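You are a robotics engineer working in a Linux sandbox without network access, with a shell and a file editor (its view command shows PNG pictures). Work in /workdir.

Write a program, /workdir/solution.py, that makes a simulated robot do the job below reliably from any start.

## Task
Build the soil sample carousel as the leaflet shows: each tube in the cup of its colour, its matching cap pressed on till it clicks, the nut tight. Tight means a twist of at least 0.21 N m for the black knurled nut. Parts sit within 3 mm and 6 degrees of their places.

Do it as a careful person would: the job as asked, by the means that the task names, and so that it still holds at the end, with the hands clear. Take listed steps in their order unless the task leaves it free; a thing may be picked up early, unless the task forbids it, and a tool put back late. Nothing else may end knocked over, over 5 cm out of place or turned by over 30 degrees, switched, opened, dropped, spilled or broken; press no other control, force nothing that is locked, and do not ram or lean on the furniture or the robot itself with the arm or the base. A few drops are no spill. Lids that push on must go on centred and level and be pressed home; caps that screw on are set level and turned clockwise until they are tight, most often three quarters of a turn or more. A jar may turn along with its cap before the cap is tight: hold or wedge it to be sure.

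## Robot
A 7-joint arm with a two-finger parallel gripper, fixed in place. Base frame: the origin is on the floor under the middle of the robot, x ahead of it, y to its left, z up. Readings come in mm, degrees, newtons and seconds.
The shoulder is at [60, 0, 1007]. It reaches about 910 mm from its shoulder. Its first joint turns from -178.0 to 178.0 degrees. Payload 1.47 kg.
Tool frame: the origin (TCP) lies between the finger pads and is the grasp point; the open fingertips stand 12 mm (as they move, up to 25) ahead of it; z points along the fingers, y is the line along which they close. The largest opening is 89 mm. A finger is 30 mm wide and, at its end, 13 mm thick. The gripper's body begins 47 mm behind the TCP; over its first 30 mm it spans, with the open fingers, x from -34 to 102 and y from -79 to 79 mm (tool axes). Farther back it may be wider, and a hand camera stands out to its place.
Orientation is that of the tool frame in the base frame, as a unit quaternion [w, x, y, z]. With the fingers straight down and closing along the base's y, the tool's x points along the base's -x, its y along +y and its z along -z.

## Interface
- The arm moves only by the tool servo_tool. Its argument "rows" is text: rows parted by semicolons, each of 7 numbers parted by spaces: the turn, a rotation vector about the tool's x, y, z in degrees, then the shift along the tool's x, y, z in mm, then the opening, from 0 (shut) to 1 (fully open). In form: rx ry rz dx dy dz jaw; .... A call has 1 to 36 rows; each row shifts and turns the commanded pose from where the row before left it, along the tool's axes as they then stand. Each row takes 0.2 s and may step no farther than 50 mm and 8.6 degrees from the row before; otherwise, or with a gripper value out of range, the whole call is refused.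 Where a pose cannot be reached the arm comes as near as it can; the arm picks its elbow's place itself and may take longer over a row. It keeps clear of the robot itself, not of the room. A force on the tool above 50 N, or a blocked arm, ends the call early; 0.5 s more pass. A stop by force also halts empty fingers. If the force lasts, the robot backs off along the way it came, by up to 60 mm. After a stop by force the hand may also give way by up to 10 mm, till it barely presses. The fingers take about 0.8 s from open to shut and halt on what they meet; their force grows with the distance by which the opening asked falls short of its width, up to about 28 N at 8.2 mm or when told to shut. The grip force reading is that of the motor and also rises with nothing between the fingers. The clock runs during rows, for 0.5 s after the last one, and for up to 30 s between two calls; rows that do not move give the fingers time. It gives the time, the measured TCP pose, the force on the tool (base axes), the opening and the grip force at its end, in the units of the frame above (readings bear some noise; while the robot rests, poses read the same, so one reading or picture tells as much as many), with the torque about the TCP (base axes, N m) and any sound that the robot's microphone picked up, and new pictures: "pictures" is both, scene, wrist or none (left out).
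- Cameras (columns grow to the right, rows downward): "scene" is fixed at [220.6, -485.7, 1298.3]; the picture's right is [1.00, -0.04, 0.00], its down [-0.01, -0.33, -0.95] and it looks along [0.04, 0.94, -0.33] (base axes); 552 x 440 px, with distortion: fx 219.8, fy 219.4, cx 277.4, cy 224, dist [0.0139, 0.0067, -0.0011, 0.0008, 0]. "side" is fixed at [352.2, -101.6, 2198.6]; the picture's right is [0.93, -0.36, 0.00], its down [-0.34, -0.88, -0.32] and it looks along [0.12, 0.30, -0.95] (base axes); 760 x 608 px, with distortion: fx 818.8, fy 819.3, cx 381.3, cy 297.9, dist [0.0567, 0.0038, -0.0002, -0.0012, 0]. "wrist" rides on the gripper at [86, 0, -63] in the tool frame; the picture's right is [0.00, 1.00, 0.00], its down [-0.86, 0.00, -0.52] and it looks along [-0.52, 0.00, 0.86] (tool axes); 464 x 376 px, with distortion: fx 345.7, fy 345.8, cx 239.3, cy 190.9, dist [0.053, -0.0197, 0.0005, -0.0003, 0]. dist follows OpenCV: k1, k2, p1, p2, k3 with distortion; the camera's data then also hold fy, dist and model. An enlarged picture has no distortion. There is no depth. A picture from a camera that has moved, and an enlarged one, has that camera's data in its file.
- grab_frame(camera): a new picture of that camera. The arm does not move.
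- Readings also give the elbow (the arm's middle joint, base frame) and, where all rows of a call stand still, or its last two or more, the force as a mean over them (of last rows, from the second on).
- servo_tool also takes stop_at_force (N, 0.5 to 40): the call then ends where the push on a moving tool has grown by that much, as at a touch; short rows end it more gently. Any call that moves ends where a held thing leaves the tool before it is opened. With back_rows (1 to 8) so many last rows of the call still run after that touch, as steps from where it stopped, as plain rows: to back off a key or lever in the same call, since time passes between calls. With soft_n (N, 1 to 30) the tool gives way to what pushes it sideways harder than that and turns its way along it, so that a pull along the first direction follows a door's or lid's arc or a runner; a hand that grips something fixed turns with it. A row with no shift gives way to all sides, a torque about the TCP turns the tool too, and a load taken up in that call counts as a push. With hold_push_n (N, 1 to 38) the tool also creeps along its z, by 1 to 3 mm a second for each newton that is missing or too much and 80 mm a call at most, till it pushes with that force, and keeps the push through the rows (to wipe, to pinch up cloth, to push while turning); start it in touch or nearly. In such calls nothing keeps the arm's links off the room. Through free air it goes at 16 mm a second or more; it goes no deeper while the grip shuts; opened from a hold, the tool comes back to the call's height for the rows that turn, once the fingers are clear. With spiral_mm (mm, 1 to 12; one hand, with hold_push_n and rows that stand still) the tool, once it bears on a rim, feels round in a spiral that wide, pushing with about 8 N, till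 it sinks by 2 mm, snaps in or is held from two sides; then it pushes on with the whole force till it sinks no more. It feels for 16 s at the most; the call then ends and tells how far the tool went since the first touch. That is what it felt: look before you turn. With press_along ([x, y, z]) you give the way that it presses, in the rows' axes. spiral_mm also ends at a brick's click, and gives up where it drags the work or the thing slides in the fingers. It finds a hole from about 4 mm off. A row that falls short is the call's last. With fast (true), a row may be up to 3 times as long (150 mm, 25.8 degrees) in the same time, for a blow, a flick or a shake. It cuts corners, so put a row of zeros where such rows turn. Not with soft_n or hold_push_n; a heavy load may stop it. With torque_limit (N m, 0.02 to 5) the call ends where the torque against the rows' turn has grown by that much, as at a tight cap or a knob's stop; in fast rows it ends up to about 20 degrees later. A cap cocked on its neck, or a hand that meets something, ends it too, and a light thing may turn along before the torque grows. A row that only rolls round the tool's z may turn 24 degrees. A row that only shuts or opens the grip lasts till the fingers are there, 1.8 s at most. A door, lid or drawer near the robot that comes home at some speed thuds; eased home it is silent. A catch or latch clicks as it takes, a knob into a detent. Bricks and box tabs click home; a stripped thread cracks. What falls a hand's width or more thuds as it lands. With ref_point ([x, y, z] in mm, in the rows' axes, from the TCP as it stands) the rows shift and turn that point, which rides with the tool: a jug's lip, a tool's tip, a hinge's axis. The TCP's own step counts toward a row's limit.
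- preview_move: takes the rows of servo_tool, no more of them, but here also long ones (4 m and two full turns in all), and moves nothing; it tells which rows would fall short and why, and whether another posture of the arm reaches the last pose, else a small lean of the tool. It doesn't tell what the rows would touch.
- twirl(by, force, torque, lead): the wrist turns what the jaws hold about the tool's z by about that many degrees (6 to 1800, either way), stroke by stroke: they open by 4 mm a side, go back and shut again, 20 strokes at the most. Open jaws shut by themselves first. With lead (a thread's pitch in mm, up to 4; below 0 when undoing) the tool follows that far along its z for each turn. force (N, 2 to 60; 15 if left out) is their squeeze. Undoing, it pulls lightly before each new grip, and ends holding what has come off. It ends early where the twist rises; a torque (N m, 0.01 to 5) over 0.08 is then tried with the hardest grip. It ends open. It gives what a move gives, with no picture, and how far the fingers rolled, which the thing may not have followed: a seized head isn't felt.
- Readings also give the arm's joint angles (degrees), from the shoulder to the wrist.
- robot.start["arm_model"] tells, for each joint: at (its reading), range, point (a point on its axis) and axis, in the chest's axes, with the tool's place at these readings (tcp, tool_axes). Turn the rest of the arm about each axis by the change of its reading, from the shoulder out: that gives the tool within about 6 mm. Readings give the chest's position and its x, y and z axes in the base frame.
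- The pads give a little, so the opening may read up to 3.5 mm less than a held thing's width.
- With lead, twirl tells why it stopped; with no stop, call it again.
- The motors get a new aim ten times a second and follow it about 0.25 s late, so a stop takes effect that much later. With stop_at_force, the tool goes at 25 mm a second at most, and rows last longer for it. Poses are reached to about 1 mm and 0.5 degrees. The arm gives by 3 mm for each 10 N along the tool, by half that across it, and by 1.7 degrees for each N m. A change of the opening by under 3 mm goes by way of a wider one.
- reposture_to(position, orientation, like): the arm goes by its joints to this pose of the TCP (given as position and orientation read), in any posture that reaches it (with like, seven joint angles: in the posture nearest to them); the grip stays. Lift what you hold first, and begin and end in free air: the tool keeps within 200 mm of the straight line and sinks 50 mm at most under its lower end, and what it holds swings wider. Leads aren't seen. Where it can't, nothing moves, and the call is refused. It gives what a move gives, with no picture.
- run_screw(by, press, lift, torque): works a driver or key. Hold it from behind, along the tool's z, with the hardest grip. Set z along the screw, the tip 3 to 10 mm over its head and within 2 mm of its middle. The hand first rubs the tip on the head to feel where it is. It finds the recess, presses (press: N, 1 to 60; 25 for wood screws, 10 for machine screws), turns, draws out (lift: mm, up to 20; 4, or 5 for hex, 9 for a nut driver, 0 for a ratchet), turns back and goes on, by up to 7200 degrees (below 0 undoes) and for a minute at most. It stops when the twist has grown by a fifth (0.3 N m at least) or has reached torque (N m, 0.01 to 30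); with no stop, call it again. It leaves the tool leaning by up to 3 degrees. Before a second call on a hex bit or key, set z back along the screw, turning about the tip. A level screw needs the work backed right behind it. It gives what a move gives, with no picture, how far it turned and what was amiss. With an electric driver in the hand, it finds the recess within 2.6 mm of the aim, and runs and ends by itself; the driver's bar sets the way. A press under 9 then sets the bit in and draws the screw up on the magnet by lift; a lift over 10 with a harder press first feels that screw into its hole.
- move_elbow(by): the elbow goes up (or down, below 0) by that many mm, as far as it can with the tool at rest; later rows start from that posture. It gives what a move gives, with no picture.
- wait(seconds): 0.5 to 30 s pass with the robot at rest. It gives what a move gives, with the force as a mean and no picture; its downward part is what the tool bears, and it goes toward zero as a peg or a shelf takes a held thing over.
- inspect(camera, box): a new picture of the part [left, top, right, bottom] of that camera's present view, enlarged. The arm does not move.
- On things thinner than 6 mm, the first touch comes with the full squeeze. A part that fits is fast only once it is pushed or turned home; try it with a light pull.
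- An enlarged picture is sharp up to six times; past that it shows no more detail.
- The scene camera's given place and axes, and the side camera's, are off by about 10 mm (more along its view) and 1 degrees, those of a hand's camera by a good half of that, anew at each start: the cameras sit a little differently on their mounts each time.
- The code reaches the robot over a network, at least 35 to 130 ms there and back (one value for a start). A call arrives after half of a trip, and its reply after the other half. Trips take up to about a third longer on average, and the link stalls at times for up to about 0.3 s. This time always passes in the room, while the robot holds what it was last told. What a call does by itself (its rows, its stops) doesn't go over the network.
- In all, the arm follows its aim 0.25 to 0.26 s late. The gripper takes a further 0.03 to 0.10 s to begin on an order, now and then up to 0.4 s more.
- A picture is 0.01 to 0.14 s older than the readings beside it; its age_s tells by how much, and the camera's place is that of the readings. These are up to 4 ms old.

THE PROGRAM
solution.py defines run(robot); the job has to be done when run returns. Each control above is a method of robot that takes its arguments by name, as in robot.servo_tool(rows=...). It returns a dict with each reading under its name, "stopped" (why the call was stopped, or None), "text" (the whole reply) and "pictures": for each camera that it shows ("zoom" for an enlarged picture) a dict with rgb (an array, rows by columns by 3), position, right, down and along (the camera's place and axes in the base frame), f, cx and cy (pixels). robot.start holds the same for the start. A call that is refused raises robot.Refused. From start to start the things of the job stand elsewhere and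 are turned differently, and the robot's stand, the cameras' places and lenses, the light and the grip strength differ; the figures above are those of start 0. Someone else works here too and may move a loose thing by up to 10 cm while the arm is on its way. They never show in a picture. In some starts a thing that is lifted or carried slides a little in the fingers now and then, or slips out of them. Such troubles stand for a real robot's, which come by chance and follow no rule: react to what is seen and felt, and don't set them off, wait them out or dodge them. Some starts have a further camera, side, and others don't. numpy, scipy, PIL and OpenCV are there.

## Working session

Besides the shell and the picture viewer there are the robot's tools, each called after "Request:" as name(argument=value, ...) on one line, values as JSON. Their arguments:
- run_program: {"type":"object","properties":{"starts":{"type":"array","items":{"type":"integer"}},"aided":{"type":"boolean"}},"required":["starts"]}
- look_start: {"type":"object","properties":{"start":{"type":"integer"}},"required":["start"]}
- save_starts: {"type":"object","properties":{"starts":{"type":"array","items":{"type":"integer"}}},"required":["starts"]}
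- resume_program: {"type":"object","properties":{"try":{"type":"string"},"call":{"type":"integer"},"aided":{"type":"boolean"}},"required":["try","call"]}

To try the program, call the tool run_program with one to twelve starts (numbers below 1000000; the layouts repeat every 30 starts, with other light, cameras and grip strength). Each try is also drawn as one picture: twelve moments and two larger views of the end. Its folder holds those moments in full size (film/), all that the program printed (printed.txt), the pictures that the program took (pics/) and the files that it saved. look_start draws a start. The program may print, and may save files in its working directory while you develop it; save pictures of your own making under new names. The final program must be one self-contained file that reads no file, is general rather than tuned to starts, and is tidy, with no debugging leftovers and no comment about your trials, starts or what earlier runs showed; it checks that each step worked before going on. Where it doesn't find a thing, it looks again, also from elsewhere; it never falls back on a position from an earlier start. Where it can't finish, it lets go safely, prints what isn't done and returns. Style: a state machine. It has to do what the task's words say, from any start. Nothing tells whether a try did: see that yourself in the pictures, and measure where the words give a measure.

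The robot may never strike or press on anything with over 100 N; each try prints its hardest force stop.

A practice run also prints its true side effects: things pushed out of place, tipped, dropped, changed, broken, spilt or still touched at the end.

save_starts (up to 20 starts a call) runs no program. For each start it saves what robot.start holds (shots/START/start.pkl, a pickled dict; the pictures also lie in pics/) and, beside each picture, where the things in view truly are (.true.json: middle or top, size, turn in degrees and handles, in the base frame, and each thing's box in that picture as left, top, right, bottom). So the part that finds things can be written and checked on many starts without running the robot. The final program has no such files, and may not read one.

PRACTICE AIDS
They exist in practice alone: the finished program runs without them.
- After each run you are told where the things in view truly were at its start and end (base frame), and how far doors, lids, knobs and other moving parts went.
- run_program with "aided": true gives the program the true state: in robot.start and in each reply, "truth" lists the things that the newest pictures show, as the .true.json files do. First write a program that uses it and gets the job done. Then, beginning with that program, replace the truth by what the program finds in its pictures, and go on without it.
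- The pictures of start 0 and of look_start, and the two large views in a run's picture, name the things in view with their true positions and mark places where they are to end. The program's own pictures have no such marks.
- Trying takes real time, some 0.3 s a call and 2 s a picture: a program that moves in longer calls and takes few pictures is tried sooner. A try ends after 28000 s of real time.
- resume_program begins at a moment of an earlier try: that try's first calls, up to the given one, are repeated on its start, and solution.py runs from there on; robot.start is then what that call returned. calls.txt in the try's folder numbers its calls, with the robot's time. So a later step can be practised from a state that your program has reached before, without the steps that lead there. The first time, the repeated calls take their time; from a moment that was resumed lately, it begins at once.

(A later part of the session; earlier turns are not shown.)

```bash
cd /workdir; ls; ls dev; cat dev/build.sh; wc -l dev/[a-z]_*.py
```

```text
dev
dev_019
dev_022
dev_023
final_024.py
pics
runs
shots
solution.py
start0
a_geom.py
an.sh
b_arm.py
build.sh
bundle.py
c_shapes.py
cal0.pkl
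cases.py
cfg.py
d_sight.py
e_scene.py
ed.py
f_plan.py
g_job.py
hard.pkl
holds.py
layouts.pkl
mc.py
mcrisk.py
meas.py
meas2.py
mini.py
mkcases.py
mkholds.py
off.py
probe.py
sheet.py
t.py
t1.py
t2.py
tclut.py
tfind.py
thold.py
tip.pkl
tmap.py
tplan.py
tr.sh
tref.py
tstock.py
x1.py
zdev.py
#!/bin/sh
# build.sh [dev] [extra files]
cd /workdir/dev; cat [a-z]_*.py > ../solution.py; if [ "$1" = dev ]; then shift; cat zdev.py "$@" >> ../solution.py; fi; python3 -m py_compile ../solution.py; rm -rf ../__pycache__; wc -l ../solution.py
   130 dev/a_geom.py
   169 dev/b_arm.py
   281 dev/c_shapes.py
   434 dev/d_sight.py
   275 dev/e_scene.py
   437 dev/f_plan.py
   485 dev/g_job.py
  2211 total
```

```bash
cd /workdir; cat dev/g_job.py
```

```text
# ---------------------------------------------------------------------------------------------
# The job
# ---------------------------------------------------------------------------------------------

NUT_TWIST = 0.27        # N m, a safe way above the 0.21 that is asked for
THREAD_PITCH = 1.25
THREAD_LENGTH = 8.0
MOST_SETBACKS = 40
MOST_TRIPS = 15         # to one part
MOST_SWEEPS = 6         # without a part being fitted

# Arcs of views: azimuths, the camera's distance and height from the shoulder, heading, tilt.
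SWEEPS = [[(range(-65, 100, 20), 500, 180, 100, -5), (range(100, -51, -25), 600, 275, 180, -50)],
          [(range(125, -50, -20), 540, 180, 265, -5), (range(-75, 130, 25), 400, 190, 180, -31)]]

# Views of the base: heading against its azimuth, tilt, and the TCP's height over the spindle.
CALIBRATION = [(45, 0, 60), (70, 20, 90), (110, -30, 80), (135, 0, 60), (180, -38, 90), (180, 15, 150),
               (225, 0, 60), (250, -30, 130), (290, 20, 90), (315, 0, 60)]


class State(Enum):
    SURVEY = auto()
    CALIBRATE = auto()
    TAKE_STOCK = auto()
    CHOOSE = auto()
    SEARCH = auto()
    APPROACH = auto()
    GRASP = auto()
    SET_DOWN = auto()
    CARRY = auto()
    ALIGN = auto()
    INSERT = auto()
    TIGHTEN = auto()
    RELEASE = auto()
    CHECK = auto()
    RECOVER = auto()
    FINISH = auto()
    ABANDON = auto()
    END = auto()


class Job:
    """Each state is the method of its name, and gives the next state."""

    def __init__(self, robot):
        self.robot, self.arm = robot, Arm(robot)
        self.camera = Camera(robot.start["pictures"]["wrist"], self.arm.measured)
        self.scene = Scene(self.arm.shoulder)
        self.planner = Planner(self.arm, self.scene)
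        self.sweeps, self.views, self.depths = 0, [], []
        self.calibrated, self.setbacks = False, 0
        self.part = self.errand = self.berth = None
        self.holding = False
        self.mishaps = (Trouble, robot.Refused, ValueError, IndexError)     # the last two: a fit to nothing

    def run(self):
        state = State.SURVEY
        while state is not State.END:
            try:
                state = getattr(self, state.name.lower())()
            except self.mishaps as trouble:
                print(f"{state.name.lower()}: {trouble}")
                state = State.RECOVER
            except GiveUp as reason:
                print(f"giving up: {reason}")
                state = State.ABANDON

    # -- helpers ----------------------------------------------------------------------------

    def look(self):
        self.arm.settle()
        picture = self.robot.inspect(camera="wrist", box=self.camera.box)["pictures"]["zoom"]
        return View(picture, self.camera, self.arm.measured, self.arm.opening)

    def cloud(self):
        return np.vstack([apply(view.pose, points) for view, points in self.depths])

    def gripping(self):
        return self.arm.jaw == 0 and -5 < self.arm.opening - self.part.shape.grip_width < 3

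    def loosen(self):
        self.arm.set_opening(self.part.shape.grip_width + GRIP_PLAY)
        self.holding = False

    def ensure(self, arrived=True):
        """After a move: the load has to be there still, and the hand where it was sent."""
        if self.holding and not self.gripping():
            self.holding = False
            self.part.lose(self.arm.measured[:3, 3])
            raise Trouble(f"the {self.part.name} slipped out of the fingers")
        if not arrived:
            raise Trouble(f"a move ended early ({self.arm.reply['stopped']})")

    def travel(self, goal):
        arm, load = self.arm, (self.part, self.errand.hold) if self.holding else ()
        up, across, down = self.planner.route(goal, arm.opening, *load)
        for leg in (up, across, down):
            if norm(np.ptp([*map(tool_frame, leg), arm.aim], axis=0).ravel()) > 0.01:
                arrived = arm.glide(leg, gently=self.holding) if leg is across else arm.follow(leg)
                if not arrived and "force" in (arm.reply["stopped"] or ""):
                    self.planner.headroom = 44.0
                self.ensure(arrived)

    def rise(self, height):
        """Goes straight up, as far towards a height as the arm reaches."""
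        goals = [raised(self.arm.hand, by) for by in np.linspace(max(height - self.arm.hand[2], 0), 0, 8)]
        self.arm.line(next((goal for goal in goals if self.arm.ease(goal) > -4), goals[-1]))
        self.ensure(not self.arm.reply["stopped"])

    def get_clear(self):
        near = norm(self.arm.hand[:2] - self.scene.spindle) < 70
        self.rise(self.scene.table + (SPINDLE_TIP + 100 if near else 170))

    def look_about(self, point, distance, count):
        views = []
        for hand in self.planner.vantages(self.camera, point, distance, count):
            self.travel(hand)
            views.append(self.look())
        return views

    def see_hold(self, view):
        """Learns how the part sits between the fingers; False if it does not show there."""
        self.ensure()
        shape = self.part.shape
        sighting = seen_hold(shape, self.errand.hold, view)
        if not sighting.good:
            return False
        if shape.symmetry > 1:
            marked, clearness = turn_to_mark(shape, sighting.pose, [view])
            sighting.pose = marked if clearness > 1.5 else sighting.pose
        self.errand.hold = np.linalg.inv(view.tool) @ sighting.pose
        return True

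    def see_fitted(self, part, views, others):
        """Fits a part about its place on the carousel."""
        height = 0.2 if part.fitted else 1.5
        slack = (0.4, 0.4, height, 0, 0, 3) if part.on_spindle else (2, 2, height, 1, 1, 0)
        pose = adjust(part.shape, self.scene.place_of(part), views, slack, others, reaches=(3, 2, 1, 0.7))
        return judge(part.shape, pose, views, others)

    def nearest_berth(self, heading, place=None):
        hands = self.planner.berths(self.part, self.errand.hold, place)
        return hands[abs(wrap(hands[:, 3] - heading)).argmin()]

    def height_left(self):
        """How far the held part is above where it is to be let go."""
        return self.arm.measured[2, 3] - self.berth[2]

    # -- states -----------------------------------------------------------------------------

    def survey(self):
        """Takes pairs of pictures all over the table."""
        if self.sweeps == MOST_SWEEPS:
            raise GiveUp("a part cannot be found or taken")
        arm, arcs = self.arm, SWEEPS[self.sweeps % len(SWEEPS)]
        hands = [self.camera.hand_at(arm.shoulder + reach * towards(azimuth) + height * UP,
                                     azimuth + heading, tilt)
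                 for azimuths, reach, height, heading, tilt in arcs for azimuth in azimuths]
        self.sweeps, self.views, self.depths = self.sweeps + 1, [], []
        arm.set_opening(FULL_OPENING)
        if self.calibrated:
            azimuth = bearing(arm.hand[:3] - arm.shoulder)
            self.travel(np.r_[arm.shoulder + 450 * towards(azimuth) + 120 * UP, azimuth + 180, 0])
        for hand in hands:
            with suppress(self.robot.Refused):
                self.ensure(arm.swing(hand))
                first = self.look()
                self.ensure(arm.line(np.r_[hand[:3] + 60 * tool_axes(hand)[:, 1], hand[3:]]))
                self.views += [first, self.look()]
                self.depths.append((first, depth_points(*self.views[-2:])))
        if not self.views:
            raise Trouble("no point of view can be reached")
        return State.TAKE_STOCK if self.calibrated else State.CALIBRATE

    def calibrate(self):
        """Finds the base, and looks at it from all sides to learn how the camera sits."""
        scene, mount = self.scene, self.camera.mount
        scene.find_base(self.views[::2], self.cloud())
        if scene.base.pose is None:
            return State.SURVEY
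        scene.map_clutter(self.cloud(), self.views)
        tip, views = apply(scene.base.pose, SPINDLE_TIP * UP), []
        for heading, tilt, height in CALIBRATION:
            heading += bearing(tip - scene.shoulder)
            hand = np.r_[tip + height * UP, heading, 0]
            if tilt:
                distance = (height + 140) / np.cos(np.radians(tilt + CAMERA_TILT))
                hand = self.camera.hand_facing(tip - 70 * UP, distance, heading, tilt)
            if self.planner.is_free(hand):
                self.travel(hand)
                views.append(self.look())
        sighting = scene.calibrate(views + showing(self.views[::2], scene.base.pose[:3, 3]))
        if sighting.edges < 0.65 or sighting.mark < 0.5:
            print("the base does not show clearly")
            self.camera.mount = mount
            self.rise(self.arm.shoulder[2] + 120)
            return State.SURVEY
        scene.learn_ground(self.views)
        self.calibrated = True
        return State.TAKE_STOCK

    def take_stock(self):
        """Finds the loose parts, the clutter and the bare table in the survey."""
        scene = self.scene
        scene.review(self.views)
        for part in sorted(scene.loose, key=lambda part: (part.kind == "tube", -part.shape.radius)):
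            if part.pose is None:
                scene.find(part, self.views)
                part.searches += 1
        scene.map_clutter(self.cloud(), self.views)
        scene.map_table(self.views)
        return State.CHOOSE

    def choose(self):
        """Has lost parts sought, those that are not yet needed only twice; then plans an errand."""
        loose = self.scene.loose
        if not loose:
            return State.FINISH
        for self.part in loose:
            if self.part.pose is None and self.part.searches == 0:
                return State.SEARCH
        if any(part.pose is None and (part.searches < 2 or part is loose[0]) for part in loose):
            return State.SURVEY
        self.part = loose[0]
        place = self.scene.place_of(self.part)
        if self.part.kind not in ("cap", "nut") and seated(self.part.shape, self.part.pose, place):
            self.part.fitted = True
            return State.CHOOSE
        self.errand = self.planner.next_errand()
        if self.errand is None:
            print(f"there is no way to go on with the {self.part.name}")
            for part in loose:
                part.pose = None
            return State.SURVEY
        self.part = self.errand.part
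        self.part.trips += 1
        if self.part.trips > MOST_TRIPS:
            raise GiveUp(f"the {self.part.name} has been tried too often")
        return State.APPROACH

    def search(self):
        """Looks about where a part was last, and sees whether its neighbours are still there."""
        scene, part = self.scene, self.part
        self.arm.set_opening(FULL_OPENING)
        near = norm(part.last_seen[:2] - scene.spindle) < 100
        views = self.look_about(np.r_[part.last_seen[:2], scene.table + (70 if near else 20)], 340, 3 + near)
        part.searches = 1
        scene.review(views)
        for lost in scene.loose:
            if lost.pose is None:
                scene.find(lost, views)
        return State.CHOOSE

    def approach(self):
        """Hovers over the part and sees whether it and its neighbours are still there."""
        errand, part = self.errand, self.part
        part.failed_grasps.append(errand.pick)
        self.arm.set_opening(errand.opening)
        self.travel(errand.hover)
        view, before = self.look(), part.pose
        sighting = self.scene.sight(part, before, [view])
        turned = abs(wrap(yaw_of(before) - yaw_of(sighting.pose))) * (part.shape.symmetry > 0)
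        changed = (turned > 6 or norm(sighting.pose[:3, 3] - before[:3, 3]) > 4
                   or sighting.pose[:3, 2] @ before[:3, 2] < 0.997)
        if not sighting.good or (changed and sighting.edges < 0.8):
            part.lose()
            part.mirages += 1
            raise Trouble(f"the {part.name} is not where it was")
        part.failed_grasps.pop()
        part.pose, part.mirages = sighting.pose, 0
        self.scene.review([view])
        if changed or any(other.pose is None and other.searches == 0 for other in self.scene.loose):
            return State.CHOOSE
        errand.pick[:3] += part.shape.middle(part.pose) - part.shape.middle(before)
        return State.GRASP

    def grasp(self):
        """Feels its way down to the part, grips it and lifts it."""
        arm, errand, part = self.arm, self.errand, self.part
        self.ensure(arm.line(errand.hover))
        arm.feel(errand.pick, 4)
        reached = norm(arm.measured[:3, 3] - errand.pick[:3]) < 2.8
        if reached:
            arm.set_opening(0)
        if not self.gripping():
            part.failed_grasps.append(errand.pick)
            part.lose()
            arm.set_opening(errand.opening)
            arm.line(errand.hover)
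            raise Trouble(f"the fingers did not {'close on' if reached else 'get down to'} the {part.name}")
        errand.hold = centred(np.linalg.inv(arm.measured) @ part.pose)
        self.holding = True
        if part.kind in ("cap", "nut") and errand.fitting and self.scene.over_place(part):
            self.berth = self.nearest_berth(errand.pick[3], frame(
                np.r_[part.pose[:2, 3], self.scene.place_of(part)[2, 3]]))
            return State.INSERT
        self.ensure(arm.line(errand.hover if errand.axial else raised(errand.pick, LIFT), step=15))
        return State.CARRY if errand.fitting else State.SET_DOWN

    def set_down(self):
        """Puts the part on a free spot of the table."""
        arm, errand, part = self.arm, self.errand, self.part
        errand.fitting = False
        if errand.spot is None and not self.planner.find_spot(errand):
            raise GiveUp(f"there is no free spot for the {part.name}")
        spot, errand.spot = errand.spot, None
        part.shunned.append((spot, 50))
        self.travel(raised(self.planner.setting_down(errand, spot, [errand.heading])[0], LIFT))
        seen = self.see_hold(self.look())
        hand = self.planner.setting_down(errand, spot, [errand.heading])[0]
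        hand[4] = np.clip(hand[4], max(arm.hand[4] - 15, -74), arm.hand[4] + 15)
        hand = self.planner.grounded(hand, part, errand.hold)
        self.ensure(arm.line(raised(hand, LIFT)))
        arm.feel(raised(hand, -4), 3)
        self.ensure()
        early = arm.measured[2, 3] - hand[2]
        if early > (25 if part.failures % 2 or not seen else 5):
            raise Trouble("the spot is not free")
        part.shunned.pop()
        pose = tool_frame(hand) @ errand.hold
        part.pose = levelled(pose)
        self.loosen()
        if not seen or early > 5 or pose[:3, 2] @ part.pose[:3, 2] < 0.99:
            part.lose()
        self.rise(hand[2] + HOVER)
        return State.CHOOSE

    def carry(self):
        """Brings the part over its place."""
        self.berth = self.planner.berth(self.part, self.errand.hold)
        self.travel(raised(self.berth, self.part.entry))
        return State.ALIGN

    def align(self):
        """Sees how the part sits in the fingers and where its place truly is, and lines them up."""
        scene, part, view = self.scene, self.part, self.look()
        if not self.see_hold(view):
            raise Trouble(f"the {part.name} does not show well between the fingers")
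        place = scene.place_of(part)
        if not part.on_spindle:
            socket = scene.socket(part)
            sighting = self.see_fitted(socket, [view], [*scene.others(part, socket),
                                                        (part.shape, view.tool @ self.errand.hold)])
            if sighting.good and seated(socket.shape, sighting.pose, scene.place_of(socket)):
                socket.pose = sighting.pose
            mouth = socket.shape.height * UP if part.kind == "cap" else np.r_[part.seat[:2, 3], 0]
            place[:2, 3] = apply(socket.pose, mouth)[:2]
        planned, self.berth = self.berth, self.nearest_berth(self.berth[3], place)
        if abs(self.berth[4] - planned[4]) > 12 or abs(wrap(self.berth[3] - planned[3])) > 25:
            print(f"the {part.name} has turned in the fingers")
            self.get_clear()
            return State.SET_DOWN
        self.ensure(self.arm.line(raised(self.berth, self.part.entry - (30 if part.kind == "cap" else 8))))
        return State.INSERT

    def insert(self):
        """Lowers the part into its place, feeling for the way in if it catches."""
        arm, part = self.arm, self.part
        if part.kind == "nut":
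            self.berth = raised(self.berth, THREAD_LENGTH)
        lowest = self.scene.table + SPINDLE_TIP - PALM + 4
        bears = not part.on_spindle or self.berth[2] > lowest
        if not bears:
            self.berth[2] = lowest
        arm.heard = ""

        def down():
            self.ensure()
            return self.height_left() < 2.5

        arm.feel(raised(self.berth, -3 * bears), 4)
        if not down():
            arm.press(10 if part.kind == "cap" else 7, spiral_mm=3)
        if not down() and part.shape.symmetry:
            arm.press(6, turns=[1] * 6 + [-1] * 12 + [1] * 6)
        if not down() and "snap" not in arm.heard:
            raise Trouble(f"the {part.name} stops {self.height_left():.0f} mm short of its place")
        if part.kind == "cap":
            arm.feel(raised(arm.hand, -20), 6 if "snap" in arm.heard else 14)
            if "snap" not in arm.heard and self.height_left() < -12:
                self.scene.socket(part).lose()
                self.errand.fitting = False
                raise Trouble(f"there is no tube under the {part.name}")
        if not part.on_spindle:
            home = self.nearest_berth(self.berth[3])
            self.ensure(arm.line(np.r_[home[:2], arm.measured[2, 3] + 0.3, arm.hand[3:]]))
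        return State.TIGHTEN if part.kind == "nut" else State.RELEASE

    def tighten(self):
        """Runs the nut down, watching it sink, and then measures the twist that it bears."""
        arm, nut, scene = self.arm, self.part, self.scene
        place, hold, others = scene.place_of(nut), best_hold(nut.shape, 0, [0]), scene.others(nut)
        height, heading = THREAD_LENGTH, self.berth[3]
        nut.lose(place[:3, 3])
        for turn_of_hand in range(6):
            self.loosen()
            view = self.look()
            pose = adjust(nut.shape, frame(height * UP) @ place, [view], (0.3, 0.3, 4, 0, 0, 0), others)
            before, height = height, pose[2, 3] - place[2, 3]
            if not judge(nut.shape, pose, [view], others).good:
                raise Trouble("the nut is not on the spindle")
            if turn_of_hand and height > max(before - 0.7, 2):
                raise Trouble("the nut does not run down")
            self.ensure(arm.line(hands_for(hold, place[:3, 3] + max(height, 1.5) * UP, [heading])[0]))
            resists = arm.twirl(by=1080, force=15, torque=NUT_TWIST, lead=THREAD_PITCH)
            if resists and self.twist_borne() > 0.9 * NUT_TWIST:
                return State.RELEASE
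        raise Trouble("the nut does not get tight")

    def twist_borne(self):
        """Turns on by single degrees with the hardest grip, till the twist is reached."""
        arm, twists = self.arm, [0.0, 0.0]
        arm.set_opening(0)
        while self.gripping() and len(twists) < 18 and min(twists[-2:]) < NUT_TWIST:
            arm.run_rows([[0, 0, 1.0, 0, 0, 0]])
            twists.append(arm.reply["wrist_torque"][2])
        arm.aim = arm.measured
        return np.sort(twists)[-2:].mean()

    def release(self):
        self.loosen()
        self.part.lose(self.scene.place_of(self.part)[:3, 3])
        self.rise(self.scene.table + SPINDLE_TIP + 50)
        return State.CHECK

    def check(self):
        """Sees whether the part sits in its place, and the earlier ones still do."""
        scene, part = self.scene, self.part
        place, others = scene.place_of(part), scene.others(part)
        self.arm.set_opening(FULL_OPENING)
        views = [self.look()]
        for again in (True, False):
            sighting = self.see_fitted(part, views, others)
            if sighting.good and seated(part.shape, sighting.pose, place):
                part.pose, part.fitted = sighting.pose, True
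                self.sweeps %= len(SWEEPS)
                scene.review(views)
                return State.CHOOSE
            if again:
                views += self.look_about(part.shape.middle(place), 230, 2)
        raise Trouble(f"the {part.name} does not sit in its place")

    def recover(self):
        """Gets clear; a part that is still held is tried again, or set down for a new grip."""
        self.setbacks += 1
        if self.setbacks > MOST_SETBACKS:
            raise GiveUp("too much has gone wrong")
        if self.part is None:
            self.rise(self.arm.shoulder[2] + 120)
            return State.SURVEY
        self.part.failures += 1
        if not self.holding and self.arm.opening < self.part.shape.grip_width + 5:
            self.loosen()
        self.get_clear()
        if not self.holding:
            return State.CHOOSE
        return State.CARRY if self.errand.fitting and self.part.failures % 2 else State.SET_DOWN

    def finish(self):
        self.rise(self.scene.table + 350)
        print("The carousel is built.")
        return State.END

    def abandon(self):
        """Puts down what is held, gets clear and tells what is left to do."""
        for step in (self.get_clear, self.set_down, self.let_go):
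            with suppress(GiveUp, *self.mishaps):
                if self.holding:
                    step()
        if self.calibrated:
            with suppress(*self.mishaps):
                self.rise(self.scene.table + 350)
        print("Not done:", ", ".join(part.name for part in self.scene.loose))
        return State.END

    def let_go(self):
        """Lowers the held part onto whatever is below it."""
        self.arm.feel(raised(self.arm.hand, self.scene.table - self.arm.hand[2]), 3)
        self.loosen()


def run(robot):
    Job(robot).run()
```

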